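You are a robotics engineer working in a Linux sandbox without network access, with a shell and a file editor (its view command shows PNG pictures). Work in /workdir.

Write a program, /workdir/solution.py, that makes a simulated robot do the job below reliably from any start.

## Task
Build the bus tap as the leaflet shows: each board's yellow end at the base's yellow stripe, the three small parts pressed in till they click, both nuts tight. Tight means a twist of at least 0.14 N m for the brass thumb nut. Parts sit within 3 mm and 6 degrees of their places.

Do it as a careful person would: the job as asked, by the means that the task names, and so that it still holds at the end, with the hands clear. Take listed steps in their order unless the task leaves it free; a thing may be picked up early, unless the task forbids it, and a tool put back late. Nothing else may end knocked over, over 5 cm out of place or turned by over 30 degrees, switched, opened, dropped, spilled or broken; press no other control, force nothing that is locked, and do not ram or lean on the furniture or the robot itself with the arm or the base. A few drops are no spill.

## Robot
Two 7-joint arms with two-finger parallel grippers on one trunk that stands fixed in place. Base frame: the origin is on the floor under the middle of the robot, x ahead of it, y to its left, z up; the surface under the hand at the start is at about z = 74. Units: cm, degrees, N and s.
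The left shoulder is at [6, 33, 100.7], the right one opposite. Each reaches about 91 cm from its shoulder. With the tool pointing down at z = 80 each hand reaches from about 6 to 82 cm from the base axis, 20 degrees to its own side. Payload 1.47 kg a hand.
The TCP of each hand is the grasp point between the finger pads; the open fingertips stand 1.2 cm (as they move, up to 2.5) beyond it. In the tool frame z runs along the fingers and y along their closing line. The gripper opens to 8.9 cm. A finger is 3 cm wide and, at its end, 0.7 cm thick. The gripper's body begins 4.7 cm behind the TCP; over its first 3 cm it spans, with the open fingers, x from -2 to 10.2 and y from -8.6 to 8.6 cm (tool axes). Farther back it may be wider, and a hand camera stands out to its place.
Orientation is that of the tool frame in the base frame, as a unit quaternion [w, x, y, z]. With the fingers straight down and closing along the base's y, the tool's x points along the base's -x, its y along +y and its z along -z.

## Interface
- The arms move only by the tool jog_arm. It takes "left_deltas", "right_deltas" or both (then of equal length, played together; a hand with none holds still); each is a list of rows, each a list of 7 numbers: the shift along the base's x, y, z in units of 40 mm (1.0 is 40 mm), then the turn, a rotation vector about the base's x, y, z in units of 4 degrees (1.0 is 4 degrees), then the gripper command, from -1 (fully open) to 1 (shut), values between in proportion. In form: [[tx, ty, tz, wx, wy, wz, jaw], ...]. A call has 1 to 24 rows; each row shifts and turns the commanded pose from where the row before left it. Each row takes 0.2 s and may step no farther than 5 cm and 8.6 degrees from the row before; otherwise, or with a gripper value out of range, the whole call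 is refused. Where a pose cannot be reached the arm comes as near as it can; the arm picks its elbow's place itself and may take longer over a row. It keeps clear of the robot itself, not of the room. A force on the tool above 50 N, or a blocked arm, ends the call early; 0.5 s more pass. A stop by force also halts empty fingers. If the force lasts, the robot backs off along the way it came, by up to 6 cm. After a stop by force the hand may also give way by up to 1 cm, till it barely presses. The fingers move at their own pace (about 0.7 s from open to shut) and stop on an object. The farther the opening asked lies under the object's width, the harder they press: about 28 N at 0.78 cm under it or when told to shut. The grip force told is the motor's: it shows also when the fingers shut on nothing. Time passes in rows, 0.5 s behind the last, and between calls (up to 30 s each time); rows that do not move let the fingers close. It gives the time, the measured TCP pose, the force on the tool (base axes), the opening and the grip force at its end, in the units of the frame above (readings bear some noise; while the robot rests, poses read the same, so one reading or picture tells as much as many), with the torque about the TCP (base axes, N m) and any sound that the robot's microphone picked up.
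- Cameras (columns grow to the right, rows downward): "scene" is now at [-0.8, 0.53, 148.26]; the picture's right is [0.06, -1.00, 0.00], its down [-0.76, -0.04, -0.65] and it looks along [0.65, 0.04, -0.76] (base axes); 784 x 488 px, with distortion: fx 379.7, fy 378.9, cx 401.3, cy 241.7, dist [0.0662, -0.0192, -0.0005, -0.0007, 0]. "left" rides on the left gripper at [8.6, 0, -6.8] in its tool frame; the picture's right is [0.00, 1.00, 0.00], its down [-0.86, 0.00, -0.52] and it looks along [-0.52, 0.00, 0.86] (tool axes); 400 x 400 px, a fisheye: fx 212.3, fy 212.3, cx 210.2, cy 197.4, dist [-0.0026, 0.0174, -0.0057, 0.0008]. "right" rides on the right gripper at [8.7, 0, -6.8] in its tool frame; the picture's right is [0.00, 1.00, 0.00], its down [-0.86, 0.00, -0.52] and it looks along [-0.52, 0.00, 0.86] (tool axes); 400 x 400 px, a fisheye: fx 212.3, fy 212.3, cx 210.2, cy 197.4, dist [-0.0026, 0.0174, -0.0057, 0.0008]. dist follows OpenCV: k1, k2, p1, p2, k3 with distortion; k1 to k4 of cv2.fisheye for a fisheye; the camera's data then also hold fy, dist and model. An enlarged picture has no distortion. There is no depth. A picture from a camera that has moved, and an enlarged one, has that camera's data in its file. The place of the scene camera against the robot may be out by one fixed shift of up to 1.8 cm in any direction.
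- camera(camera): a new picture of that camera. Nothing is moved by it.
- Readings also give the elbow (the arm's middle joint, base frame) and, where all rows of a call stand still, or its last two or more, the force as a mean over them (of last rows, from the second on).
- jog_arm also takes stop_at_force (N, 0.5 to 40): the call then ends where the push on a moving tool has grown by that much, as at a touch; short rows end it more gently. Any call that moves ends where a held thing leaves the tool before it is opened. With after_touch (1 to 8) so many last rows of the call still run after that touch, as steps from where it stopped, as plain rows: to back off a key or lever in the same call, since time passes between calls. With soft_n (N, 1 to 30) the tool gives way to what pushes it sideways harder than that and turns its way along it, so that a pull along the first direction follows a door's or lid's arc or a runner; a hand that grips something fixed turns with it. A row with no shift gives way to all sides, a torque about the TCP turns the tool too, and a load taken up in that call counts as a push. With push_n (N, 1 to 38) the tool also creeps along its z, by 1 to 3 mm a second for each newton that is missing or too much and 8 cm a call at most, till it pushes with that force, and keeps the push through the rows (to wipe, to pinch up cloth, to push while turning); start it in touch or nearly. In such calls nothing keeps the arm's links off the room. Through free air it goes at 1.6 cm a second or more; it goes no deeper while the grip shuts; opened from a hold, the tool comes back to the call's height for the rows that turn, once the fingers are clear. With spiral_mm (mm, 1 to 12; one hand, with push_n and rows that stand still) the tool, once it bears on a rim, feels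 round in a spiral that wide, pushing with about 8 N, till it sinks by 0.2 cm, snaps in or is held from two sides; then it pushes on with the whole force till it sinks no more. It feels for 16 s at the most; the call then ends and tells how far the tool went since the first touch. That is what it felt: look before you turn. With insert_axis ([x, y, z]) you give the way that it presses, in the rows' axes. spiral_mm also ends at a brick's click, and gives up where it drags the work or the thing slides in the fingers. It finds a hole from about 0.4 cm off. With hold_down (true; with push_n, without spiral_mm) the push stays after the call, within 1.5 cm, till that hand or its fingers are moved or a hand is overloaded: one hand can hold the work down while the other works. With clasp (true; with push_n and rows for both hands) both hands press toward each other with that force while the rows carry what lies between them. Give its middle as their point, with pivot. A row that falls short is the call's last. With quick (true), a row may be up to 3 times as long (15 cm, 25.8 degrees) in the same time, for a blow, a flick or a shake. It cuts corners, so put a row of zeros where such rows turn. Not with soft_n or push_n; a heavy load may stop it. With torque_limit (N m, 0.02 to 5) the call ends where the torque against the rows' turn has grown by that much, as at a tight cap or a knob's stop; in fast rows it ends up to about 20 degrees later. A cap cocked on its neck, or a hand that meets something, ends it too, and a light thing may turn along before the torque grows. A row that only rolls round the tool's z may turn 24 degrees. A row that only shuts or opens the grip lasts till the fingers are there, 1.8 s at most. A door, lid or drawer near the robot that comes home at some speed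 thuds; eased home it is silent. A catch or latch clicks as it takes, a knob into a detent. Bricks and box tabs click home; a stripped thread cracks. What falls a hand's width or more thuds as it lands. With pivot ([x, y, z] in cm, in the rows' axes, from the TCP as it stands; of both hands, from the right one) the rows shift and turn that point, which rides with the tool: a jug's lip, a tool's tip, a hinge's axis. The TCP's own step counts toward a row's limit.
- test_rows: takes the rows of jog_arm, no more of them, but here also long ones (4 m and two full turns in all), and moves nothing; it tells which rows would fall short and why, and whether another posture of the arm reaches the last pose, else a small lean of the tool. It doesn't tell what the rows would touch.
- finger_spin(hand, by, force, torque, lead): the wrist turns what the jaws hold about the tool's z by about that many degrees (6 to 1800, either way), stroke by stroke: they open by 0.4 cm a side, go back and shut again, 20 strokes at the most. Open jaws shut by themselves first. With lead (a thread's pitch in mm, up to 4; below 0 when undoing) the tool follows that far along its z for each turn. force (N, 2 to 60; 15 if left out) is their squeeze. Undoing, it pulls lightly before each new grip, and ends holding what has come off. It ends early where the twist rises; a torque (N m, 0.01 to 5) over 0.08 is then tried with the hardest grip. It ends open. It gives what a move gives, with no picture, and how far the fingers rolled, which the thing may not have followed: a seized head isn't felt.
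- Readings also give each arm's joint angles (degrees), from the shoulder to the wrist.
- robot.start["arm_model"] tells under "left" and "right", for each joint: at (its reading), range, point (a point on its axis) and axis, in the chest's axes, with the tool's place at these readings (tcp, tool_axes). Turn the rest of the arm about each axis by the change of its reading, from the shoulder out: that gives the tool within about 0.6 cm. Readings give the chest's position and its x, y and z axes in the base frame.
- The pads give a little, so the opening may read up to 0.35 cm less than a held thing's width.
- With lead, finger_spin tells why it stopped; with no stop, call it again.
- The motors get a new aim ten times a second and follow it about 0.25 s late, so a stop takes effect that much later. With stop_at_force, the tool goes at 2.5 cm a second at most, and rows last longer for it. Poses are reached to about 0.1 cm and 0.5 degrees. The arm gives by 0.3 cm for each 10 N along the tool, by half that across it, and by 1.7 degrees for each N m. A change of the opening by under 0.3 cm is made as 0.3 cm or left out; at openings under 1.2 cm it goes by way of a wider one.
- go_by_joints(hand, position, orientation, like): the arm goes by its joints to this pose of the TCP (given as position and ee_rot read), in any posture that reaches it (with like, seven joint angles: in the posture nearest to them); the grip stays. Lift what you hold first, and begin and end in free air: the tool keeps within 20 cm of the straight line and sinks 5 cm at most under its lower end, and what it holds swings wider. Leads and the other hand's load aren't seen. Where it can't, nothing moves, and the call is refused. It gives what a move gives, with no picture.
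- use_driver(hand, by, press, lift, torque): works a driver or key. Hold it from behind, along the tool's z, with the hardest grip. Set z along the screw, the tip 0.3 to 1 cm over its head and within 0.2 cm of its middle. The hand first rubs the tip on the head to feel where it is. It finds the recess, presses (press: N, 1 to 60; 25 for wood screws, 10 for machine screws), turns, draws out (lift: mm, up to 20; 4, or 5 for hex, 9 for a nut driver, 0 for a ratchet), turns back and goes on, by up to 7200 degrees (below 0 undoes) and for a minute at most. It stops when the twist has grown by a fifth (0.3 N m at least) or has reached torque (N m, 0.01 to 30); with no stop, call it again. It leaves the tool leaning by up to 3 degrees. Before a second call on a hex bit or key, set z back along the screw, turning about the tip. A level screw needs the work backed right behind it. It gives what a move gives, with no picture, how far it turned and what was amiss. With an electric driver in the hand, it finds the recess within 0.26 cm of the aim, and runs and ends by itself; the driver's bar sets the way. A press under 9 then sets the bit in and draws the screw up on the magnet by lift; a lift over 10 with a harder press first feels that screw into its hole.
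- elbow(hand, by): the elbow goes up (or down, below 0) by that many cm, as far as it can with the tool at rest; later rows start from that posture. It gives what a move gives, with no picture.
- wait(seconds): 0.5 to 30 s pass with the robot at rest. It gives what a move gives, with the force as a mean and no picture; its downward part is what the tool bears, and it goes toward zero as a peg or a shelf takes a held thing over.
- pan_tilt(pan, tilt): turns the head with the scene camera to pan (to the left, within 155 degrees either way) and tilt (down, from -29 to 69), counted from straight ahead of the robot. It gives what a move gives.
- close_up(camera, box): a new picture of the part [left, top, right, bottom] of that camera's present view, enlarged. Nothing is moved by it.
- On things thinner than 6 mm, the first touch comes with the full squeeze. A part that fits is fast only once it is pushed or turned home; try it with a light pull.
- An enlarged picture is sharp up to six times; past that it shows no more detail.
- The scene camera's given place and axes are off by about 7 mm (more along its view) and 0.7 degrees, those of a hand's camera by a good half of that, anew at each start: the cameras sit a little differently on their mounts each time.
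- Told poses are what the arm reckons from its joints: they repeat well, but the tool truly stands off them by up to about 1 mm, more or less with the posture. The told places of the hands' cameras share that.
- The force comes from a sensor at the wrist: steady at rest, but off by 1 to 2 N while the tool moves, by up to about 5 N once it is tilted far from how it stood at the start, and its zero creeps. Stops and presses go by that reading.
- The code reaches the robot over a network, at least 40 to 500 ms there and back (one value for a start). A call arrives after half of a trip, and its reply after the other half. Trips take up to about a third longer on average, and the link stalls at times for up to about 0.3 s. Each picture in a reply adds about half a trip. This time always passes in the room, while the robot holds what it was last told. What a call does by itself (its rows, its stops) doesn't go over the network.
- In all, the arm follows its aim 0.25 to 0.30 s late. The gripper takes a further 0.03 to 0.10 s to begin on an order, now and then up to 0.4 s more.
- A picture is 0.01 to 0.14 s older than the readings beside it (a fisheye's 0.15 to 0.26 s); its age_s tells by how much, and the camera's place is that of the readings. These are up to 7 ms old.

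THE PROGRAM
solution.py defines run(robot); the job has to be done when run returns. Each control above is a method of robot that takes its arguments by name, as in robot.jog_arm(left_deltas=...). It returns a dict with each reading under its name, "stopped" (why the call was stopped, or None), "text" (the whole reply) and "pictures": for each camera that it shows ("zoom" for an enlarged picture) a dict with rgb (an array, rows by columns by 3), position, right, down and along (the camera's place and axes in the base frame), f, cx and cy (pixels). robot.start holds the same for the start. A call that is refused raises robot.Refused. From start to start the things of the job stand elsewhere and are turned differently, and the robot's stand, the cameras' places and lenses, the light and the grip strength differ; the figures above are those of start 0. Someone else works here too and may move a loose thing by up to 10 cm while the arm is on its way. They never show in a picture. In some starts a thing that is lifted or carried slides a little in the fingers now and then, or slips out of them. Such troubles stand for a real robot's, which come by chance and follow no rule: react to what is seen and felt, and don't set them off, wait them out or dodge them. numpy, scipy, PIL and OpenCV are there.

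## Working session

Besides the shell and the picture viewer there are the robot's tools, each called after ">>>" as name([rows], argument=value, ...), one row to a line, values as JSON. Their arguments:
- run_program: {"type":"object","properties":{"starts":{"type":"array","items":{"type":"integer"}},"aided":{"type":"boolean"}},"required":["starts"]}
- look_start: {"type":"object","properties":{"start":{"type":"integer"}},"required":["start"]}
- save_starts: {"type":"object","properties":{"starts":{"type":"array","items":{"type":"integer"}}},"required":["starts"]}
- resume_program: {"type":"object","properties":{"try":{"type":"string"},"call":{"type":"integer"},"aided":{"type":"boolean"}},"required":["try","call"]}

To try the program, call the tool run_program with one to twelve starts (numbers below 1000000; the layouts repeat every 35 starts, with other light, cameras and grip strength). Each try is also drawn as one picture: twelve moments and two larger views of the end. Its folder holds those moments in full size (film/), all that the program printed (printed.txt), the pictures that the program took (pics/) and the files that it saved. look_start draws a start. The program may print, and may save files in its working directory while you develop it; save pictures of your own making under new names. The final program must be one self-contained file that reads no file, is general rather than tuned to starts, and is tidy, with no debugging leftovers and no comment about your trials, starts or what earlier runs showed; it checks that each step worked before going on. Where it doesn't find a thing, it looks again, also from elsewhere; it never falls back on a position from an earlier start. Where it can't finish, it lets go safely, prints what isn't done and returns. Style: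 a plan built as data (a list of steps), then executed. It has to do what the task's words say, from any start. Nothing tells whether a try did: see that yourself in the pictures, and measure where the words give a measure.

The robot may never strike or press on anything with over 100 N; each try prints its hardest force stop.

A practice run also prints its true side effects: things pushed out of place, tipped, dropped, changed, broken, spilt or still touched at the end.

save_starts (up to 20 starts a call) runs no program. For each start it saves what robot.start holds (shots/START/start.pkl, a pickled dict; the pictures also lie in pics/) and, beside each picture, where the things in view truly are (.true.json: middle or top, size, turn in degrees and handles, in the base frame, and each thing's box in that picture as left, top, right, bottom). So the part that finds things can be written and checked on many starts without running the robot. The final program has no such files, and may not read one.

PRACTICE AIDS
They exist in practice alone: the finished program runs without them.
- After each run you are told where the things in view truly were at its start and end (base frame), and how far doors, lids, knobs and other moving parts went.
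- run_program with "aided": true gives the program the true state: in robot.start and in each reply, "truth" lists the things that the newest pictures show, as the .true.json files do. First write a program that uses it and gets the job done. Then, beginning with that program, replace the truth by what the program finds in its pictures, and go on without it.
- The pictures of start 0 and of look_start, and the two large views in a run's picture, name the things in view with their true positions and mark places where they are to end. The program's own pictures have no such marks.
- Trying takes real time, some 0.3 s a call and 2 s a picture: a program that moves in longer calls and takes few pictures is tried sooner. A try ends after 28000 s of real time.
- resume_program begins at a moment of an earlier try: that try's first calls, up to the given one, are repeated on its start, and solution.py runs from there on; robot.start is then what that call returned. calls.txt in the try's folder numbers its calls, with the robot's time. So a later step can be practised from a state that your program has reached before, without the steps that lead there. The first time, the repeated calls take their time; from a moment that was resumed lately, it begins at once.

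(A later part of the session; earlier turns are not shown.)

>>> run_program(starts=[326,366,367,368,371,372,373,374,375,376,380,384])

```text
start 326: the program ran to its end; ended at 1438 s after 708 calls; force stops 0; side effects: none; picture: runs/041_start326/film.png
truly, at the start (base frame, cm): bus tap base middle [59.8, 14.9, 78.2], turned -90.0 degrees; black interface board middle [64.8, 37.3, 76.1], turned -2.0 degrees; green driver board middle [65.1, 46.1, 76.1], turned -2.0 degrees; brown perfboard middle [49.2, 21.9, 74.9], turned 76.0 degrees; white spacer bar middle [62.9, -9.3, 75.4], turned -136.0 degrees; white spacer bar middle [59.0, 0.0, 75.4], turned -89.0 degrees; white spacer bar middle [55.7, -8.8, 75.4], turned 170.0 degrees; white spacer bar middle [72.6, 13.1, 75.4], turned -138.0 degrees; blue transceiver module middle [47.2, 0.8, 75.0], turned -81.0 degrees; red isolator module middle [43.9, -6.4, 75.0], turned -11.0 degrees; purple resistor plug middle [75.5, -7.3, 74.8], turned -115.0 degrees; brass thumb nut middle [72.0, 19.2, 74.9], turned 157.0 degrees; brass thumb nut middle [67.5, 14.2, 74.9], turned 0.0 degrees; teal battery cell middle [58.3, -23.5, 78.1], turned -90.0 degrees; teal battery cell middle [62.3, -23.5, 78.1], turned -90.0 degrees; teal battery cell middle [56.3, -28.3, 78.1], turned -90.0 degrees
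truly, at the end (base frame, cm): bus tap base middle [59.5, 15.0, 78.2], turned -90.0 degrees; black interface board middle [59.4, 15.4, 76.3], turned -90.0 degrees; green driver board middle [59.4, 15.2, 78.8], turned -90.0 degrees; brown perfboard middle [59.4, 15.3, 81.6], turned -91.0 degrees; white spacer bar middle [59.4, 10.7, 77.2], turned 90.0 degrees; white spacer bar middle [59.5, 19.3, 77.2], turned -90.0 degrees; white spacer bar middle [59.5, 19.3, 79.7], turned 90.0 degrees; white spacer bar middle [59.4, 10.7, 79.7], turned -90.0 degrees; blue transceiver module middle [59.4, 16.7, 77.1], turned -90.0 degrees; red isolator module middle [59.4, 13.3, 77.1], turned -90.0 degrees; purple resistor plug middle [59.4, 13.5, 79.6], turned 91.0 degrees; brass thumb nut middle [61.5, 10.7, 81.8], turned 97.0 degrees; brass thumb nut middle [57.5, 19.3, 81.8], turned 93.0 degrees; teal battery cell middle [56.3, -28.3, 78.1], turned -90.0 degrees; new gear middle [57.2, 62.1, 74.8], turned -90.0 degrees; battery pack base middle [61.8, -52.2, 78.3], turned -90.0 degrees
Trouble: the fingers did not get hold of the purple plug.
The bus tap is built.
calls 708 clock 1438.1 real 3010

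start 366: the program ran to its end; ended at 1463 s after 656 calls; force stops 0; side effects: none; picture: runs/041_start366/film.png
truly, at the start (base frame, cm): bus tap base middle [39.5, -0.7, 78.0], turned -67.0 degrees; black interface board middle [54.8, 17.4, 76.1], turned -7.0 degrees; green driver board middle [55.9, 26.1, 76.1], turned -7.0 degrees; brown perfboard middle [57.7, -1.6, 74.9], turned 21.0 degrees; white spacer bar middle [52.8, -25.2, 75.4], turned -165.0 degrees; white spacer bar middle [39.0, 14.1, 75.2], turned -164.0 degrees; white spacer bar middle [75.6, -24.3, 75.4], turned 30.0 degrees; white spacer bar middle [69.5, -12.2, 75.4], turned 170.0 degrees; blue transceiver module middle [58.1, -14.8, 75.2], turned 29.0 degrees; red isolator module middle [57.6, -24.0, 75.2], turned -46.0 degrees; purple resistor plug middle [64.1, 13.0, 74.8], turned -92.0 degrees; brass thumb nut middle [65.8, 0.7, 74.9], turned 58.0 degrees; brass thumb nut middle [62.6, -4.4, 74.9], turned 58.0 degrees; teal battery cell middle [53.3, -38.5, 78.1], turned -90.0 degrees; teal battery cell middle [51.3, -43.3, 78.1], turned -90.0 degrees; teal battery cell middle [57.3, -38.5, 78.1], turned -90.0 degrees
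truly, at the end (base frame, cm): bus tap base middle [37.9, 0.6, 78.0], turned -68.0 degrees; black interface board middle [37.8, 0.9, 76.1], turned -68.0 degrees; green driver board middle [37.8, 0.9, 78.6], turned -68.0 degrees; brown perfboard middle [37.8, 0.9, 81.4], turned -68.0 degrees; white spacer bar middle [39.5, -3.3, 77.0], turned 112.0 degrees; white spacer bar middle [36.3, 4.6, 77.0], turned 112.0 degrees; white spacer bar middle [36.3, 4.6, 79.5], turned 112.0 degrees; white spacer bar middle [39.5, -3.3, 79.5], turned 112.0 degrees; blue transceiver module middle [37.2, 2.2, 76.9], turned -68.0 degrees; red isolator module middle [38.5, -0.9, 76.9], turned -68.0 degrees; purple resistor plug middle [38.5, -0.7, 79.4], turned -68.0 degrees; brass thumb nut middle [34.4, 3.9, 81.6], turned -43.0 degrees; brass thumb nut middle [41.4, -2.6, 81.6], turned 149.0 degrees; teal battery cell middle [51.3, -43.3, 78.1], turned -90.0 degrees; red knurled nut middle [58.2, 62.1, 85.9], turned -90.0 degrees; teal battery cell middle [53.3, -38.5, 78.1], turned -90.0 degrees
Trouble: the base is no longer where it was.
The bus tap is built.
calls 656 clock 1462.5 real 3391

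start 367: the program ran to its end; ended at 1731 s after 820 calls; force stops 0; side effects: none; picture: runs/041_start367/film.png
truly, at the start (base frame, cm): bus tap base middle [53.6, -7.9, 78.1], turned 170.0 degrees; black interface board middle [59.8, 23.9, 76.1], turned -3.0 degrees; green driver board middle [60.3, 32.7, 76.1], turned -3.0 degrees; brown perfboard middle [70.9, 10.1, 74.9], turned -91.0 degrees; white spacer bar middle [56.6, -33.8, 75.4], turned 88.0 degrees; white spacer bar middle [64.2, -23.6, 75.4], turned -166.0 degrees; white spacer bar middle [72.4, -32.5, 74.8], turned -89.0 degrees; white spacer bar middle [79.0, -27.1, 75.4], turned 174.0 degrees; blue transceiver module middle [64.8, -29.6, 75.2], turned -153.0 degrees; red isolator module middle [57.5, -27.5, 75.2], turned -72.0 degrees; purple resistor plug middle [57.3, -20.1, 74.8], turned -62.0 degrees; brass thumb nut middle [74.0, -2.4, 74.9], turned -85.0 degrees; brass thumb nut middle [55.6, 3.9, 74.9], turned 151.0 degrees; teal battery cell middle [58.3, -38.5, 78.1], turned -90.0 degrees; teal battery cell middle [56.3, -43.3, 78.1], turned -90.0 degrees; teal battery cell middle [62.3, -38.5, 78.1], turned -90.0 degrees
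truly, at the end (base frame, cm): bus tap base middle [52.9, -7.8, 78.1], turned 168.0 degrees; black interface board middle [53.2, -8.0, 76.2], turned 168.0 degrees; green driver board middle [53.2, -7.9, 78.7], turned 168.0 degrees; brown perfboard middle [53.2, -7.9, 81.5], turned 169.0 degrees; white spacer bar middle [48.7, -7.0, 77.0], turned 168.0 degrees; white spacer bar middle [57.1, -8.7, 79.7], turned 168.0 degrees; white spacer bar middle [57.1, -8.7, 77.1], turned 168.0 degrees; white spacer bar middle [48.7, -7.0, 79.5], turned 168.0 degrees; blue transceiver module middle [54.5, -8.2, 77.0], turned 168.0 degrees; red isolator module middle [51.2, -7.6, 76.9], turned 168.0 degrees; purple resistor plug middle [51.5, -7.6, 79.5], turned 168.0 degrees; brass thumb nut middle [57.5, -6.7, 81.7], turned -93.0 degrees; brass thumb nut middle [48.2, -8.9, 81.6], turned -69.0 degrees; teal battery cell middle [56.3, -43.3, 78.1], turned -90.0 degrees; teal battery cell middle [58.3, -38.5, 78.1], turned -90.0 degrees; red knurled nut middle [63.2, 62.1, 85.9], turned -90.0 degrees
Trouble: the fingers did not get hold of the purple plug.
Trouble: the nut is not tight.
The bus tap is built.
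calls 820 clock 1731.4 real 3908

start 368: the program ran to its end; ended at 1521 s after 653 calls; force stops 0; side effects: none; picture: runs/041_start368/film.png
truly, at the start (base frame, cm): bus tap base middle [53.4, -3.5, 78.2], turned 92.0 degrees; black interface board middle [54.3, 18.3, 76.1], turned -5.0 degrees; green driver board middle [55.1, 27.0, 76.1], turned -5.0 degrees; brown perfboard middle [66.1, 5.4, 75.7], turned -95.0 degrees; white spacer bar middle [36.0, -19.2, 75.2], turned -106.0 degrees; white spacer bar middle [66.8, -34.5, 75.4], turned -49.0 degrees; white spacer bar middle [49.8, -27.5, 75.4], turned -108.0 degrees; white spacer bar middle [57.8, -33.7, 75.4], turned -135.0 degrees; blue transceiver module middle [58.2, -24.9, 75.2], turned -47.0 degrees; red isolator module middle [52.5, -22.4, 75.2], turned 173.0 degrees; purple resistor plug middle [43.5, 0.9, 74.6], turned 178.0 degrees; brass thumb nut middle [55.4, -16.1, 74.9], turned -120.0 degrees; board rest middle [54.6, 18.2, 74.9], turned -95.0 degrees; teal battery cell middle [53.3, -43.5, 78.1], turned -90.0 degrees; teal battery cell middle [57.3, -43.5, 78.1], turned -90.0 degrees; teal battery cell middle [51.3, -48.3, 78.1], turned -90.0 degrees
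truly, at the end (base frame, cm): bus tap base middle [52.8, -4.1, 78.2], turned 91.0 degrees; black interface board middle [52.9, -4.4, 76.3], turned 91.0 degrees; green driver board middle [52.8, -4.4, 78.8], turned 91.0 degrees; brown perfboard middle [52.8, -4.4, 81.6], turned 91.0 degrees; white spacer bar middle [52.9, -8.3, 77.2], turned 91.0 degrees; white spacer bar middle [52.8, 0.3, 79.7], turned -89.0 degrees; white spacer bar middle [52.8, 0.2, 77.2], turned -89.0 degrees; white spacer bar middle [52.9, -8.3, 79.7], turned 91.0 degrees; blue transceiver module middle [52.9, -5.7, 77.1], turned 91.0 degrees; red isolator module middle [52.8, -2.3, 77.1], turned 91.0 degrees; purple resistor plug middle [52.8, -2.7, 79.6], turned -90.0 degrees; brass thumb nut middle [54.9, -8.3, 81.8], turned -124.0 degrees; brass thumb nut middle [50.8, 0.2, 81.8], turned 170.0 degrees; teal battery cell middle [51.3, -48.3, 78.1], turned -90.0 degrees; red knurled nut middle [58.2, 57.1, 85.9], turned -90.0 degrees; stripped gear middle [55.1, 57.1, 81.2], turned -90.0 degrees
Trouble: the right hand finds no way to where it should go.
Trouble: the right hand finds no way to where it should go.
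Trouble: the nut is no longer where it was.
The bus tap is built.
calls 653 clock 1521.2 real 3335

start 371: the program ran to its end; ended at 1557 s after 724 calls; force stops 0; side effects: none; picture: runs/041_start371/film.png
truly, at the start (base frame, cm): bus tap base middle [55.6, -4.0, 78.1], turned -88.0 degrees; black interface board middle [62.6, 23.1, 76.1], turned -3.0 degrees; green driver board middle [63.0, 31.9, 76.1], turned -3.0 degrees; brown perfboard middle [65.1, 11.3, 76.3], turned 89.0 degrees; white spacer bar middle [89.0, -22.5, 75.4], turned 159.0 degrees; white spacer bar middle [67.9, -16.1, 75.4], turned 3.0 degrees; white spacer bar middle [69.6, 2.3, 75.4], turned 95.0 degrees; white spacer bar middle [64.6, -22.9, 75.4], turned 27.0 degrees; blue transceiver module middle [56.3, -15.5, 75.2], turned 83.0 degrees; red isolator module middle [72.7, 15.4, 75.2], turned -88.0 degrees; purple resistor plug middle [67.6, -6.0, 74.8], turned -81.0 degrees; brass thumb nut middle [73.7, 9.2, 74.9], turned 115.0 degrees; brass thumb nut middle [75.2, -1.6, 74.9], turned -56.0 degrees; board rest middle [62.9, 23.1, 74.9], turned -93.0 degrees; teal battery cell middle [63.3, -38.5, 78.1], turned -90.0 degrees; teal battery cell middle [67.3, -38.5, 78.1], turned -90.0 degrees
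truly, at the end (base frame, cm): bus tap base middle [54.9, -4.1, 78.1], turned -92.0 degrees; black interface board middle [54.9, -3.7, 76.2], turned -92.0 degrees; green driver board middle [54.9, -3.8, 78.7], turned -92.0 degrees; brown perfboard middle [54.8, -3.7, 81.5], turned -92.0 degrees; white spacer bar middle [54.7, -8.4, 79.6], turned -92.0 degrees; white spacer bar middle [55.0, 0.2, 79.6], turned 88.0 degrees; white spacer bar middle [55.1, 0.2, 77.1], turned -92.0 degrees; white spacer bar middle [54.7, -8.3, 77.1], turned 88.0 degrees; blue transceiver module middle [55.0, -2.3, 77.0], turned -92.0 degrees; red isolator module middle [54.8, -5.7, 77.0], turned -92.0 degrees; purple resistor plug middle [54.8, -5.5, 79.5], turned -92.0 degrees; brass thumb nut middle [56.6, -8.5, 81.7], turned -104.0 degrees; brass thumb nut middle [53.0, 0.3, 81.6], turned 6.0 degrees; teal battery cell middle [61.3, -43.3, 78.1], turned -90.0 degrees; teal battery cell middle [63.3, -38.5, 78.1], turned -90.0 degrees; new gear middle [62.2, 47.1, 74.8], turned -90.0 degrees
Trouble: the fingers did not get hold of the spacer.
The bus tap is built.
calls 724 clock 1557.3 real 3308

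start 372: the program ran to its end; ended at 1270 s after 631 calls; force stops 0; side effects: none; picture: runs/041_start372/film.png
truly, at the start (base frame, cm): bus tap base middle [51.0, -3.9, 78.1], turned 3.0 degrees; black interface board middle [56.5, 23.4, 76.1], turned 0.0 degrees; green driver board middle [56.5, 32.2, 76.1], turned 0.0 degrees; brown perfboard middle [47.2, 14.6, 74.9], turned 178.0 degrees; white spacer bar middle [45.8, -30.1, 75.4], turned 10.0 degrees; white spacer bar middle [40.3, -2.5, 75.2], turned -22.0 degrees; white spacer bar middle [47.8, -14.9, 75.4], turned -17.0 degrees; white spacer bar middle [57.6, 4.5, 75.4], turned -107.0 degrees; blue transceiver module middle [36.8, -13.0, 75.0], turned -179.0 degrees; red isolator module middle [59.1, -33.0, 75.2], turned 95.0 degrees; purple resistor plug middle [67.8, -19.6, 75.2], turned 105.0 degrees; brass thumb nut middle [66.1, 4.2, 74.9], turned -117.0 degrees; brass thumb nut middle [55.9, -12.5, 74.9], turned -17.0 degrees; teal battery cell middle [53.3, -38.5, 78.1], turned -90.0 degrees; teal battery cell middle [51.3, -43.3, 78.1], turned -90.0 degrees; teal battery cell middle [57.3, -38.5, 78.1], turned -90.0 degrees
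truly, at the end (base frame, cm): bus tap base middle [50.6, -3.5, 78.1], turned 2.0 degrees; black interface board middle [50.3, -3.5, 76.2], turned 2.0 degrees; green driver board middle [50.3, -3.5, 78.7], turned 2.0 degrees; brown perfboard middle [50.2, -3.5, 81.5], turned 1.0 degrees; white spacer bar middle [46.3, -3.6, 79.5], turned 1.0 degrees; white spacer bar middle [54.9, -3.4, 79.7], turned 2.0 degrees; white spacer bar middle [46.4, -3.6, 77.0], turned 2.0 degrees; white spacer bar middle [54.9, -3.4, 77.1], turned 2.0 degrees; blue transceiver module middle [48.9, -3.5, 76.9], turned 2.0 degrees; red isolator module middle [52.3, -3.4, 77.0], turned 2.0 degrees; brass thumb nut middle [54.8, -1.4, 81.7], turned 179.0 degrees; brass thumb nut middle [46.3, -5.6, 81.6], turned -103.0 degrees; teal battery cell middle [51.3, -43.3, 78.1], turned -90.0 degrees; red knurled nut middle [58.2, 62.1, 85.9], turned -90.0 degrees; teal battery cell middle [53.3, -38.5, 78.1], turned -90.0 degrees; teal battery cell middle [55.3, -43.3, 78.1], turned -90.0 degrees
Trouble: the nut is no longer where it was.
The bus tap is built.
calls 631 clock 1270.1 real 2924

start 373: the program ran to its end; ended at 1272 s after 615 calls; force stops 0; side effects: none; picture: runs/041_start373/film.png
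truly, at the start (base frame, cm): bus tap base middle [59.8, 9.9, 78.2], turned -90.0 degrees; black interface board middle [64.6, 32.4, 76.1], turned 9.0 degrees; green driver board middle [63.2, 41.1, 76.1], turned 9.0 degrees; brown perfboard middle [51.1, 22.1, 74.9], turned -173.0 degrees; white spacer bar middle [48.0, -6.4, 75.2], turned -4.0 degrees; white spacer bar middle [59.5, -3.5, 75.4], turned -65.0 degrees; white spacer bar middle [45.0, 14.0, 75.2], turned 42.0 degrees; white spacer bar middle [51.7, 10.1, 75.4], turned -10.0 degrees; blue transceiver module middle [64.1, -14.1, 75.2], turned 84.0 degrees; red isolator module middle [45.6, -0.6, 75.0], turned 87.0 degrees; purple resistor plug middle [57.4, -13.9, 74.8], turned -81.0 degrees; brass thumb nut middle [71.6, 16.1, 74.9], turned -12.0 degrees; brass thumb nut middle [74.3, 11.0, 74.9], turned 123.0 degrees; teal battery cell middle [58.3, -28.5, 78.1], turned -90.0 degrees; teal battery cell middle [62.3, -28.5, 78.1], turned -90.0 degrees; teal battery cell middle [56.3, -33.3, 78.1], turned -90.0 degrees
truly, at the end (base frame, cm): bus tap base middle [59.4, 10.0, 78.2], turned -91.0 degrees; black interface board middle [59.3, 10.3, 76.3], turned -91.0 degrees; green driver board middle [59.3, 10.3, 78.8], turned -91.0 degrees; brown perfboard middle [59.3, 10.3, 81.6], turned -91.0 degrees; white spacer bar middle [59.4, 14.3, 77.2], turned -91.0 degrees; white spacer bar middle [59.3, 5.7, 77.2], turned 89.0 degrees; white spacer bar middle [59.3, 5.7, 79.7], turned 89.0 degrees; white spacer bar middle [59.4, 14.3, 79.7], turned -91.0 degrees; blue transceiver module middle [59.4, 11.8, 77.1], turned -91.0 degrees; red isolator module middle [59.3, 8.3, 77.1], turned -91.0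 degrees; purple resistor plug middle [59.3, 8.6, 79.6], turned 89.0 degrees; brass thumb nut middle [57.4, 14.3, 81.8], turned 169.0 degrees; brass thumb nut middle [61.3, 5.7, 81.8], turned -48.0 degrees; teal battery cell middle [56.3, -33.3, 78.1], turned -90.0 degrees; new gear middle [57.2, 57.1, 74.8], turned -90.0 degrees; teal battery cell middle [60.3, -33.3, 78.1], turned -90.0 degrees
The bus tap is built.
calls 615 clock 1272.1 real 3013

start 374: the program ran to its end; ended at 1480 s after 739 calls; force stops 0; side effects: none; picture: runs/041_start374/film.png
truly, at the start (base frame, cm): bus tap base middle [50.5, -7.3, 78.2], turned -89.0 degrees; black interface board middle [57.6, 18.5, 76.1], turned 1.0 degrees; green driver board middle [57.4, 27.3, 76.1], turned 1.0 degrees; brown perfboard middle [51.7, 6.0, 75.8], turned -5.0 degrees; white spacer bar middle [63.5, 1.2, 75.4], turned 70.0 degrees; white spacer bar middle [38.7, -32.2, 75.2], turned 52.0 degrees; white spacer bar middle [53.1, -33.2, 75.4], turned -39.0 degrees; white spacer bar middle [58.9, -13.6, 75.4], turned -44.0 degrees; blue transceiver module middle [58.5, -38.2, 75.2], turned 71.0 degrees; red isolator module middle [77.8, -23.0, 75.2], turned -157.0 degrees; purple resistor plug middle [39.6, -19.3, 74.6], turned -67.0 degrees; brass thumb nut middle [68.2, -9.2, 74.9], turned 107.0 degrees; brass thumb nut middle [63.3, -5.2, 74.9], turned 37.0 degrees; teal battery cell middle [53.3, -43.5, 78.1], turned -90.0 degrees; teal battery cell middle [51.3, -48.3, 78.1], turned -90.0 degrees; teal battery cell middle [57.3, -43.5, 78.1], turned -90.0 degrees
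truly, at the end (base frame, cm): bus tap base middle [49.8, -7.5, 78.2], turned -88.0 degrees; black interface board middle [49.7, -7.3, 76.3], turned -88.0 degrees; green driver board middle [49.7, -7.3, 78.8], turned -88.0 degrees; brown perfboard middle [49.7, -7.3, 81.6], turned -88.0 degrees; white spacer bar middle [49.6, -3.3, 79.7], turned 92.0 degrees; white spacer bar middle [49.6, -3.3, 77.2], turned 92.0 degrees; white spacer bar middle [49.9, -11.8, 77.2], turned 92.0 degrees; white spacer bar middle [49.9, -11.9, 79.7], turned -88.0 degrees; blue transceiver module middle [49.7, -5.8, 77.1], turned -88.0 degrees; purple resistor plug middle [49.8, -9.0, 79.6], turned -88.0 degrees; brass thumb nut middle [51.9, -11.8, 81.8], turned 83.0 degrees; brass thumb nut middle [47.6, -3.3, 81.8], turned -40.0 degrees; teal battery cell middle [51.3, -48.3, 78.1], turned -90.0 degrees; red knurled nut middle [58.2, 57.1, 85.9], turned -90.0 degrees; stripped gear middle [55.1, 57.1, 81.2], turned -90.0 degrees; brass axle sleeve middle [58.2, 57.1, 84.4], turned -90.0 degrees
Trouble: the green board slipped out of the fingers.
Trouble: the nut slipped out of the fingers.
Trouble: the nut is no longer where it was.
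The bus tap is built.
calls 739 clock 1480.2 real 3275

start 375: the program ran to its end; ended at 1461 s after 711 calls; force stops 0; side effects: none; picture: runs/041_start375/film.png
truly, at the start (base frame, cm): bus tap base middle [54.8, 9.9, 78.2], turned -90.0 degrees; black interface board middle [54.8, 32.4, 76.1], turned 10.0 degrees; green driver board middle [53.4, 41.1, 76.1], turned 10.0 degrees; brown perfboard middle [66.8, 23.9, 75.9], turned -106.0 degrees; white spacer bar middle [54.2, -7.0, 75.4], turned -62.0 degrees; white spacer bar middle [78.1, -19.9, 75.4], turned -43.0 degrees; white spacer bar middle [47.3, 11.3, 75.4], turned -27.0 degrees; white spacer bar middle [58.9, -20.0, 75.4], turned -2.0 degrees; blue transceiver module middle [62.6, -15.5, 75.4], turned 3.0 degrees; red isolator module middle [43.6, -24.8, 75.0], turned 115.0 degrees; purple resistor plug middle [48.3, -14.7, 74.8], turned -119.0 degrees; brass thumb nut middle [65.4, 27.6, 74.9], turned 92.0 degrees; brass thumb nut middle [69.0, 8.8, 74.9], turned -86.0 degrees; teal battery cell middle [53.3, -28.5, 78.1], turned -90.0 degrees; teal battery cell middle [57.3, -28.5, 78.1], turned -90.0 degrees; teal battery cell middle [51.3, -33.3, 78.1], turned -90.0 degrees
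truly, at the end (base frame, cm): bus tap base middle [54.5, 10.0, 78.2], turned -91.0 degrees; black interface board middle [54.5, 10.2, 76.3], turned -91.0 degrees; green driver board middle [54.5, 10.2, 78.8], turned -91.0 degrees; brown perfboard middle [54.4, 10.2, 81.6], turned -91.0 degrees; white spacer bar middle [54.4, 5.7, 77.2], turned -92.0 degrees; white spacer bar middle [54.4, 5.7, 79.7], turned -91.0 degrees; white spacer bar middle [54.6, 14.2, 77.2], turned -92.0 degrees; white spacer bar middle [54.6, 14.3, 79.7], turned 89.0 degrees; blue transceiver module middle [54.5, 11.6, 77.1], turned -91.0 degrees; red isolator module middle [54.4, 8.2, 77.1], turned -91.0 degrees; purple resistor plug middle [54.4, 8.5, 79.6], turned -91.0 degrees; brass thumb nut middle [52.6, 14.3, 81.8], turned 15.0 degrees; brass thumb nut middle [56.4, 5.6, 81.8], turned 95.0 degrees; teal battery cell middle [51.3, -33.3, 78.1], turned -90.0 degrees; new gear middle [52.2, 57.1, 74.8], turned -90.0 degrees; teal battery cell middle [55.3, -33.3, 78.1], turned -90.0 degrees
Trouble: the spacer slipped out of the fingers.
The bus tap is built.
calls 711 clock 1460.7 real 3139

start 376: the program ran to its end; ended at 1387 s after 630 calls; force stops 0; side effects: none; picture: runs/041_start376/film.png
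truly, at the start (base frame, cm): bus tap base middle [57.3, 5.7, 78.2], turned 128.0 degrees; black interface board middle [62.5, 29.3, 76.1], turned -1.0 degrees; green driver board middle [62.7, 38.1, 76.1], turned -1.0 degrees; brown perfboard middle [56.7, 20.0, 75.9], turned -1.0 degrees; white spacer bar middle [43.9, 3.7, 75.2], turned -42.0 degrees; white spacer bar middle [60.4, -16.3, 75.4], turned 67.0 degrees; white spacer bar middle [55.9, -21.7, 75.4], turned -96.0 degrees; white spacer bar middle [67.3, -24.1, 75.4], turned 110.0 degrees; blue transceiver module middle [70.9, 12.1, 75.2], turned -10.0 degrees; red isolator module middle [56.3, -10.9, 75.2], turned 7.0 degrees; purple resistor plug middle [41.8, -17.4, 74.6], turned 50.0 degrees; brass thumb nut middle [72.5, 22.7, 74.9], turned 108.0 degrees; brass thumb nut middle [72.5, 6.2, 74.9], turned -144.0 degrees; teal battery cell middle [58.3, -33.5, 78.1], turned -90.0 degrees; teal battery cell middle [56.3, -38.3, 78.1], turned -90.0 degrees; teal battery cell middle [62.3, -33.5, 78.1], turned -90.0 degrees
truly, at the end (base frame, cm): bus tap base middle [57.2, 5.8, 78.2], turned 129.0 degrees; black interface board middle [57.3, 5.6, 76.3], turned 129.0 degrees; green driver board middle [57.3, 5.6, 78.8], turned 129.0 degrees; brown perfboard middle [57.4, 5.6, 81.6], turned 129.0 degrees; white spacer bar middle [59.8, 2.6, 77.2], turned -51.0 degrees; white spacer bar middle [54.4, 9.1, 77.2], turned 129.0 degrees; white spacer bar middle [59.9, 2.5, 79.7], turned 129.0 degrees; white spacer bar middle [54.5, 9.2, 79.7], turned -51.0 degrees; blue transceiver module middle [58.2, 4.5, 77.1], turned 129.0 degrees; red isolator module middle [56.1, 7.2, 77.1], turned 129.0 degrees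; purple resistor plug middle [56.2, 6.9, 79.6], turned -51.0 degrees; brass thumb nut middle [52.9, 7.9, 81.8], turned 124.0 degrees; brass thumb nut middle [61.4, 3.8, 81.8], turned -152.0 degrees; teal battery cell middle [56.3, -38.3, 78.1], turned -90.0 degrees; new gear middle [57.2, 52.1, 74.8], turned -90.0 degrees; teal battery cell middle [60.3, -38.3, 78.1], turned -90.0 degrees
The bus tap is built.
calls 630 clock 1386.6 real 3044

start 380: the program ran to its end; ended at 1586 s after 699 calls; force stops 0; side effects: none; picture: runs/041_start380/film.png
truly, at the start (base frame, cm): bus tap base middle [54.0, 15.5, 78.2], turned 50.0 degrees; black interface board middle [60.7, 39.0, 76.1], turned 3.0 degrees; green driver board middle [60.2, 47.8, 76.1], turned 3.0 degrees; brown perfboard middle [68.5, 25.1, 75.7], turned -105.0 degrees; white spacer bar middle [69.9, 11.6, 75.4], turned 97.0 degrees; white spacer bar middle [58.3, -8.6, 75.4], turned -20.0 degrees; white spacer bar middle [58.5, 1.4, 75.4], turned -128.0 degrees; white spacer bar middle [52.5, -0.9, 75.4], turned -15.0 degrees; blue transceiver module middle [69.8, -8.6, 75.6], turned -120.0 degrees; red isolator module middle [78.9, -10.5, 75.2], turned -120.0 degrees; purple resistor plug middle [65.4, -18.3, 74.8], turned -61.0 degrees; brass thumb nut middle [70.4, 15.5, 74.9], turned 160.0 degrees; teal battery cell middle [58.3, -23.5, 78.1], turned -90.0 degrees; teal battery cell middle [56.3, -28.3, 78.1], turned -90.0 degrees; board rest middle [61.0, 39.0, 74.9], turned -87.0 degrees; teal battery cell middle [62.3, -23.5, 78.1], turned -90.0 degrees
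truly, at the end (base frame, cm): bus tap base middle [53.8, 15.7, 78.2], turned 49.0 degrees; black interface board middle [53.5, 15.5, 76.3], turned 49.0 degrees; green driver board middle [53.5, 15.5, 78.8], turned 49.0 degrees; brown perfboard middle [53.6, 15.5, 81.6], turned 49.0 degrees; white spacer bar middle [50.9, 12.5, 79.7], turned 49.0 degrees; white spacer bar middle [56.6, 18.9, 77.2], turned 49.0 degrees; white spacer bar middle [56.6, 18.9, 79.7], turned -131.0 degrees; white spacer bar middle [51.0, 12.5, 77.2], turned -131.0 degrees; blue transceiver module middle [52.6, 14.4, 77.1], turned 49.0 degrees; red isolator module middle [54.8, 16.9, 77.1], turned 49.0 degrees; purple resistor plug middle [54.6, 16.8, 79.6], turned 49.0 degrees; brass thumb nut middle [55.1, 20.2, 81.8], turned -136.0 degrees; brass thumb nut middle [52.4, 11.1, 81.8], turned 33.0 degrees; teal battery cell middle [56.3, -28.3, 78.1], turned -90.0 degrees; battery pack base middle [61.8, -52.2, 78.3], turned -90.0 degrees; new gear middle [57.2, 62.1, 74.8], turned -90.0 degrees
Trouble: the nut is no longer where it was.
The bus tap is built.
calls 699 clock 1585.6 real 3424

start 384: the program ran to its end; ended at 1543 s after 665 calls; force stops 0; side effects: none; picture: runs/041_start384/film.png
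truly, at the start (base frame, cm): bus tap base middle [54.6, 11.4, 78.2], turned 98.0 degrees; black interface board middle [56.8, 34.1, 76.1], turned -1.0 degrees; green driver board middle [57.0, 42.9, 76.1], turned -1.0 degrees; brown perfboard middle [56.6, 25.3, 76.3], turned -1.0 degrees; white spacer bar middle [73.0, -24.0, 75.4], turned -58.0 degrees; white spacer bar middle [46.4, 22.6, 75.4], turned -179.0 degrees; white spacer bar middle [76.9, -15.4, 75.4], turned 147.0 degrees; white spacer bar middle [65.7, 5.6, 75.4], turned 66.0 degrees; blue transceiver module middle [50.4, -6.0, 75.2], turned -57.0 degrees; red isolator module middle [68.1, 21.0, 75.2], turned 151.0 degrees; purple resistor plug middle [55.4, 0.3, 74.8], turned -29.0 degrees; brass thumb nut middle [67.8, 15.9, 74.9], turned -34.0 degrees; brass thumb nut middle [70.5, 9.9, 74.9], turned 80.0 degrees; teal battery cell middle [53.3, -28.5, 78.1], turned -90.0 degrees; teal battery cell middle [57.3, -28.5, 78.1], turned -90.0 degrees; teal battery cell middle [51.3, -33.3, 78.1], turned -90.0 degrees
truly, at the end (base frame, cm): bus tap base middle [54.3, 11.5, 78.2], turned 96.0 degrees; black interface board middle [54.3, 11.2, 76.3], turned 96.0 degrees; green driver board middle [54.3, 11.2, 78.8], turned 96.0 degrees; brown perfboard middle [54.3, 11.2, 81.6], turned 96.0 degrees; white spacer bar middle [54.8, 7.2, 77.2], turned 96.0 degrees; white spacer bar middle [53.8, 15.7, 77.2], turned 96.0 degrees; white spacer bar middle [54.7, 7.2, 79.7], turned -84.0 degrees; white spacer bar middle [53.8, 15.7, 79.7], turned 96.0 degrees; blue transceiver module middle [54.4, 9.8, 77.1], turned 96.0 degrees; red isolator module middle [54.1, 13.2, 77.1], turned 96.0 degrees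; purple resistor plug middle [54.1, 12.9, 79.6], turned -84.0 degrees; brass thumb nut middle [56.7, 7.4, 81.8], turned -66.0 degrees; brass thumb nut middle [51.8, 15.5, 81.8], turned 69.0 degrees; teal battery cell middle [51.3, -33.3, 78.1], turned -90.0 degrees; new gear middle [52.2, 57.1, 74.8], turned -90.0 degrees; teal battery cell middle [55.3, -33.3, 78.1], turned -90.0 degrees
Trouble: the fingers did not get hold of the purple plug.
The bus tap is built.
calls 665 clock 1543.0 real 3201
```

```bash
cd /workdir; for d in runs/041_*; do echo "$d clicks $(grep -c "push_n': 24.*\(snap\|click\)" $d/log.txt) allclicks $(grep -c "snap\|click" $d/log.txt) tight $(grep "finger_spin.*'torque': 0.2" $d/log.txt | grep -c twist) of $(grep -c "finger_spin.*'torque': 0.2" $d/log.txt)"; done; grep -B12 -A6 "!! track" runs/041_start366/log.txt | cut -c1-220; echo; grep -B14 -A3 "the nut is not tight" runs/041_start367/log.txt | cut -c1-330
```

```text
runs/041_start326 clicks 3 allclicks 3 tight 4 of 4
runs/041_start366 clicks 3 allclicks 3 tight 4 of 4
runs/041_start367 clicks 3 allclicks 3 tight 4 of 10
runs/041_start368 clicks 3 allclicks 3 tight 4 of 5
runs/041_start371 clicks 3 allclicks 3 tight 4 of 4
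runs/041_start372 clicks 3 allclicks 3 tight 4 of 4
runs/041_start373 clicks 3 allclicks 3 tight 4 of 5
runs/041_start374 clicks 3 allclicks 3 tight 4 of 6
runs/041_start375 clicks 3 allclicks 3 tight 4 of 4
runs/041_start376 clicks 3 allclicks 3 tight 4 of 4
runs/041_start380 clicks 3 allclicks 3 tight 4 of 4
runs/041_start384 clicks 3 allclicks 3 tight 4 of 4
[570 t1024 r1901]   picked 2.09 offset [-0.01  0.    0.02] [ 58.  68. -58.  63.  54.  74.  95.]
[573 t1027 r1909]   track 573 far [-0.02 -0.04] -1.0 [0.83 1.  ] 
[575 t1030 r1916]   load 575 moved [ 0.05 -0.03  0.05] [ 0. -0.  0.] [0.71 0.55] 
[575 t1030 r1916]   track 575  [-0.03 -0.  ] -0.02 [0.72 1.  ] 
[578 t1035 r1922]   lined up: off [ 0.03 -0.03 -0.03] [ 0.  -0.1  0.1] [130.  26. -87. 134.  36.  50.  41.]
[579 t1038 r1934]      jog_arm left {'push_n': 7} [35.64, 2.45, 84.24] F [0.0, 1.3, 4.6] T [-0.02, 0.03, 0.02] w 2.03   
[579 t1038 r1934]       off press [ 0.   -0.01  0.7 ] [ 0.1  0.  -0.1]
[580 t1040 r1946]      jog_arm left {'push_n': 7} [35.64, 2.45, 84.24] F [-0.8, 0.4, 6.7] T [-0.03, 0.02, 0.04] w 2.03   
[580 t1040 r1946]       off press [ 0.   -0.01  0.7 ] [ 0.1  0.  -0.1]
[581 t1057 r2065]      jog_arm left {'push_n': 9, 'spiral_mm': 4} [34.93, 3.16, 83.78] F [4.8, -4.5, 6.1] T [-0.05, -0.05, 0.04] w 2.03   
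[581 t1057 r2065]       off seek [-0.92 -0.4   0.25] [0.6 0.5 0.7]
[582 t1097 r2251]      finger_spin left {'by': 720, 'force': 15, 'torque': 0.07} [34.39, 3.36, 83.6] F [-0.3, -0.3, 0.7] T [0.05, -0.03, 0.04] w 3.11   ['fingers rolled: 720.0']
[586 t1101 r2259] !! track the base is no longer where it was
[586 t1101 r2259] !! seating the base is no longer where it was
[586 t1101 r2259] !! carry_out the base is no longer where it was
[586 t1101 r2259] ===== stack nut [-4.3  -2.    6.58] True
[592 t1126 r2300]   recognise base [592]  0.77 [0.76 0.79]  [38.38  0.68 74.87]/[-63.2  -0.1  -0.7] 
[595 t1134 r2318]   recognise base [592, 595]  0.74 [0.66 0.8 ]  [38.34  0.68 74.96]/[-63.1  -0.1  -0.7] 
[595 t1134 r2318]   BASE ANEW [39.14 -0.78 74.89]/[-68.3  -0.1   0.1] [38.34  0.68 74.96]/[-63.1  -0.1  -0.7] 

[746 t1261 r2308]      jog_arm right {'push_n': 7} [57.56, -6.84, 84.11] F [0.2, 0.0, 6.0] T [-0.16, 0.21, -0.01] w 2.04   
[746 t1261 r2308]       off press [-0.06  0.06  0.42] [-0.5 -0.3  0.4]
[747 t1309 r2505]      finger_spin right {'by': 720, 'force': 15, 'torque': 0.07} [57.56, -6.76, 84.0] F [0.3, 0.5, 0.5] T [-0.09, 0.06, -0.02] w 3.16   ['fingers rolled: 720.0']
[751 t1313 r2511]   track 751 far [ 0.01 -0.1 ] 0.27 [0.98 1.  ] 
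[752 t1313 r2513]    merit seating 752 0.80 [0.93 0.5 ] [-4.28 -1.98  6.95]/[ 0.1  0.2 -0.4] 
[752 t1313 r2513]   seating 0.37
[752 t1313 r2513] ===== tighten nut [4.3  2.   6.58] False
[762 t1331 r2532]   track 762 far [0.01 0.02] -0.1 [0.97 1.  ] 
[765 t1395 r2826]      finger_spin right {'by': 1080, 'force': 15, 'torque': 0.07} [48.32, -9.44, 83.52] F [0.3, 0.8, 0.5] T [-0.14, 0.05, -0.03] w 3.08   ['fingers rolled: 1020.0']
[766 t1439 r2990]      finger_spin right {'by': 1080, 'force': 15, 'torque': 0.07} [48.32, -9.45, 83.38] F [0.3, 1.0, 0.5] T [-0.16, 0.07, -0.02] w 3.11 the twist at the wrist rose to the torque asked for  ['fingers rolled: 429.0']
[768 t1447 r3011]      finger_spin right {'by': 45, 'force': 60, 'torque': 0.2} [48.32, -9.49, 83.5] F [0.2, 0.9, 0.6] T [-0.15, 0.04, -0.02] w 3.11   ['fingers rolled: 45.0']
[769 t1454 r3034]      finger_spin right {'by': 45, 'force': 60, 'torque': 0.2} [48.26, -9.5, 83.5] F [0.5, 0.8, 0.6] T [-0.14, 0.09, -0.02] w 3.11   ['fingers rolled: 45.0']
[770 t1463 r3064]      finger_spin right {'by': 45, 'force': 60, 'torque': 0.2} [48.2, -9.42, 83.49] F [0.4, 1.3, 1.0] T [-0.22, 0.07, -0.02] w 3.11   ['fingers rolled: 45.0']
[771 t1485 r3154]      finger_spin right {'by': 45, 'force': 60, 'torque': 0.2} [48.15, -9.44, 83.48] F [0.7, 1.0, 0.2] T [-0.19, 0.12, -0.01] w 3.11   ['fingers rolled: 45.0']
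[772 t1487 r3157] !! carry_out the nut is not tight
[772 t1487 r3157] ===== tighten nut [4.3  2.   6.58] False
[782 t1505 r3182]   track 782 far [0.16 0.11] -1.63 [0.98 0.99] 
[785 t1520 r3228]      finger_spin right {'by': 1080, 'force': 15, 'torque': 0.07} [48.12, -9.22, 83.91] F [0.2, 1.2, 0.7] T [-0.22, 0.06, -0.01] w 3.11 the twist at the wrist rose to the torque asked for  ['fingers rolled: 1.0']
```

```bash
cd /workdir; for s in 326 367 384 371; do echo "--- $s"; grep -B6 -A0 "!! pick" runs/041_start$s/log.txt | cut -c1-260; done; echo; grep -B5 "!! carry_out" runs/041_start368/log.txt | cut -c1-260
```

```text
--- 326
[302 t498 r869]   plan right stage cost 2.25 w1.3 o2.5 gc0.97 [74.98 -7.71 76.96] yaw66 tilt15 -> [ 45.39 -39.39  77.54] yaw135 tilt15 1.7s
[304 t503 r873]     TEST right hand would fall short: row 3, 4, 5, 6, 7, 8, 9, 10, 11, 12, 13, 14, 15, 16, 17, 18 (row 3: the arm is stretched; short by 0.2 cm and 12.0 degrees; another posture of the arm reaches the last pos
[305 t503 r876]     TEST right hand would fall short: row 3, 4, 5, 6, 7, 8, 9, 10, 11, 12, 13, 14, 15, 16, 17, 18 (row 3: the arm is stretched; short by 0.2 cm and 12.0 degrees; another posture of the arm reaches the last pos
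[306 t503 r877]     TEST right hand would fall short: row 3, 4, 5, 6, 7, 8, 9, 10, 11, 12, 13, 14, 15, 16, 17, 18 (row 3: the arm is stretched; short by 0.2 cm and 12.0 degrees; another posture of the arm reaches the last pos
[313 t520 r894]    merit pick 313 0.72 [0.72 0.71] [75.15 -7.3  74.58]/[-114.2   -0.     0.2] 
[320 t530 r906]       opened [-0.02 -0.01 -0.01] [-1.6  1.   5. ] [0.1 0.  0.2]
[321 t532 r907] !! pick the fingers did not get hold of the purple plug
--- 367
[406 t680 r1098]      jog_arm right {'stop_at_force': 3} [44.96, -23.94, 76.6] F [0.9, 0.3, 0.1] T [-0.05, 0.12, -0.01] w 1.99 stopped in row 9 (right hand): the force on the tool changed by as much as was asked; the   
[411 t685 r1104]   recognise purple plug [411]  0.93 [0.91 1.  ]  [ 44.79 -23.78  74.46]/[135.   -0.1  89.3] 
[414 t691 r1110]   recognise purple plug [411, 414]  0.87 [0.69 0.95]  [ 44.84 -23.85  74.46]/[-45.1  -0.2 -89.8] 
[414 t691 r1111]   plan right stage cost 2.34 w2.0 o3.2 gc0.74 [ 46.21 -22.47  76.59] yaw45 tilt50 -> [ 46.5  -25.5   76.81] yaw-135 tilt40 0.3s
[420 t705 r1123]    merit pick 420 0.89 [0.85 0.97] [ 44.76 -23.78  74.46]/[-44.7  -0.2 -89.8] 
[422 t708 r1126]      jog_arm right {'stop_at_force': 4.0} [46.22, -22.19, 76.79] F [0.9, -0.2, 0.5] T [-0.02, 0.09, -0.07] w 3.19 stopped in row 7 (right hand): the force on the tool changed by as much as was asked; the   
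[425 t711 r1130] !! pick the fingers did not get hold of the purple plug
--- 384
[300 t564 r935]   picked 2.0 offset [ 0.03  0.   -0.  ] [  52.   38.  -22.   96.   17.   50. -127.]
[304 t577 r951]      jog_arm right {'stop_at_force': 3} [47.9, -11.99, 76.92] F [-0.1, 0.0, 0.3] T [-0.03, 0.02, -0.01] w 2.0 stopped in row 9 (right hand): the force on the tool changed by as much as was asked; the   
[309 t583 r961]   recognise purple plug [309]  0.94 [0.92 1.  ]  [ 47.88 -12.07  74.7 ]/[-179.5    0.3   90.1] 
[312 t589 r969]   recognise purple plug [309, 312]  0.86 [0.77 0.96]  [ 47.94 -11.73  74.65]/[ 0.6  0.4 -0.5] 
[312 t589 r969]   plan left FINAL cost 1.13 w1.3 o2.5 gc0.05 [ 47.96 -11.71  77.04] yaw-179 tilt1 -> [54.1  13.08 81.99] yaw98 tilt0 0.1s
[320 t607 r987]    merit pick 320 0.54 [0.53 0.58] [ 47.98 -11.56  74.65]/[179.8  -0.4   0.5] 
[326 t616 r998] !! pick the fingers did not get hold of the purple plug
--- 371
[434 t742 r1251]   recognise spacer [434] scene 0.74 [0.84 0.49]  [ 89.16 -22.7   75.23]/[159.5   0.7  -0.2] 
[438 t751 r1259]   recognise spacer [438]  0.95 [0.93 0.99]  [ 88.96 -22.61  75.29]/[159.5  -0.7   0. ] 
[442 t761 r1271]   recognise spacer [438, 442]  0.67 [0.6  0.72]  [ 89.06 -22.48  75.25]/[159.5   0.6  -0.3] 
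[442 t761 r1273]   plan right stage cost 3.93 w4.6 o5.8 gc3.13 [ 87.92 -22.67  76.73] yaw-170 tilt46 -> [ 48.3  -22.9   76.68] yaw75 tilt45 1.4s
[448 t777 r1286]    merit pick 448 0.76 [0.67 0.97] [ 89.04 -22.58  75.25]/[159.7   0.6  -0.3] 
[450 t781 r1288]      jog_arm right {'stop_at_force': 4.0} [87.89, -22.74, 76.75] F [-0.5, 0.0, 0.8] T [-0.02, 0.01, -0.01] w 5.75 stopped in row 7 (right hand): the force on the tool changed by as much as was asked; the   
[454 t786 r1295] !! pick the fingers did not get hold of the spacer

[287 t515 r897]     TEST right hand would fall short: row 20 (row 20: the arm is stretched; short by 0.0 cm and 5.0 degrees; no clear posture reaches the last pose from here; it does with the tool turned by [10.0, -7.0, 9.0] 
[288 t515 r899]     TEST right hand would fall short: row 20 (row 20: the arm is stretched; short by 0.0 cm and 5.0 degrees; no clear posture reaches the last pose from here; it does with the tool turned by [10.0, -7.0, 9.0] 
[289 t515 r905]     TEST right hand would fall short: row 22 (row 22: the arm is stretched; short by 0.1 cm and 5.0 degrees; no clear posture reaches the last pose from here; it does with the tool turned by [10.0, -7.0, 9.0] 
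[290 t515 r907]     TEST right hand would fall short: row 20 (row 20: the arm is stretched; short by 0.0 cm and 5.0 degrees; no clear posture reaches the last pose from here; it does with the tool turned by [10.0, -7.0, 9.0] 
[290 t515 r907] !! pick the right hand finds no way to where it should go
[290 t515 r907] !! carry_out the right hand finds no way to where it should go
--
[305 t539 r945]     TEST right hand would fall short: row 21 (row 21: the arm is stretched; short by 0.2 cm and 10.0 degrees; no clear posture reaches the last pose from here; it does with the tool turned by [-1.0, -15.0, 26.
[306 t539 r948]     TEST right hand would fall short: row 21 (row 21: the arm is stretched; short by 0.2 cm and 10.0 degrees; no clear posture reaches the last pose from here; it does with the tool turned by [-1.0, -15.0, 26.
[307 t539 r952]     TEST right hand would fall short: row 22 (row 22: the arm is stretched; short by 0.0 cm and 10.0 degrees; no clear posture reaches the last pose from here; it does with the tool turned by [-1.0, -15.0, 26.
[308 t539 r954]     TEST right hand would fall short: row 21 (row 21: the arm is stretched; short by 0.2 cm and 10.0 degrees; no clear posture reaches the last pose from here; it does with the tool turned by [-1.0, -15.0, 26.
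[308 t539 r954] !! pick the right hand finds no way to where it should go
[308 t539 r954] !! carry_out the right hand finds no way to where it should go
--
[524 t959 r1789]   recognise nut [524]  0.85 [0.78 1.  ]  [ 55.49 -16.2   74.86]/[-62.8   0.    0. ] 
[527 t965 r1798]   recognise nut [524, 527]  0.93 [0.88 0.99]  [ 55.47 -16.17  74.98]/[131.3  -0.2  -0. ] 
[527 t965 r1799]   plan right FINAL cost 0.83 w2.1 o3.3 gc0.00 [ 55.47 -16.17  76.98] yaw-123 tilt0 -> [50.7   0.12 83.75] yaw92 tilt0 0.6s
[532 t975 r1810]    merit pick 532 0.00 [0. 0.] [ 55.5  -16.1   74.98]/[-122.9    0.1   -0.1] 
[532 t975 r1810] !! pick the nut is no longer where it was
[532 t975 r1810] !! carry_out the nut is no longer where it was
```

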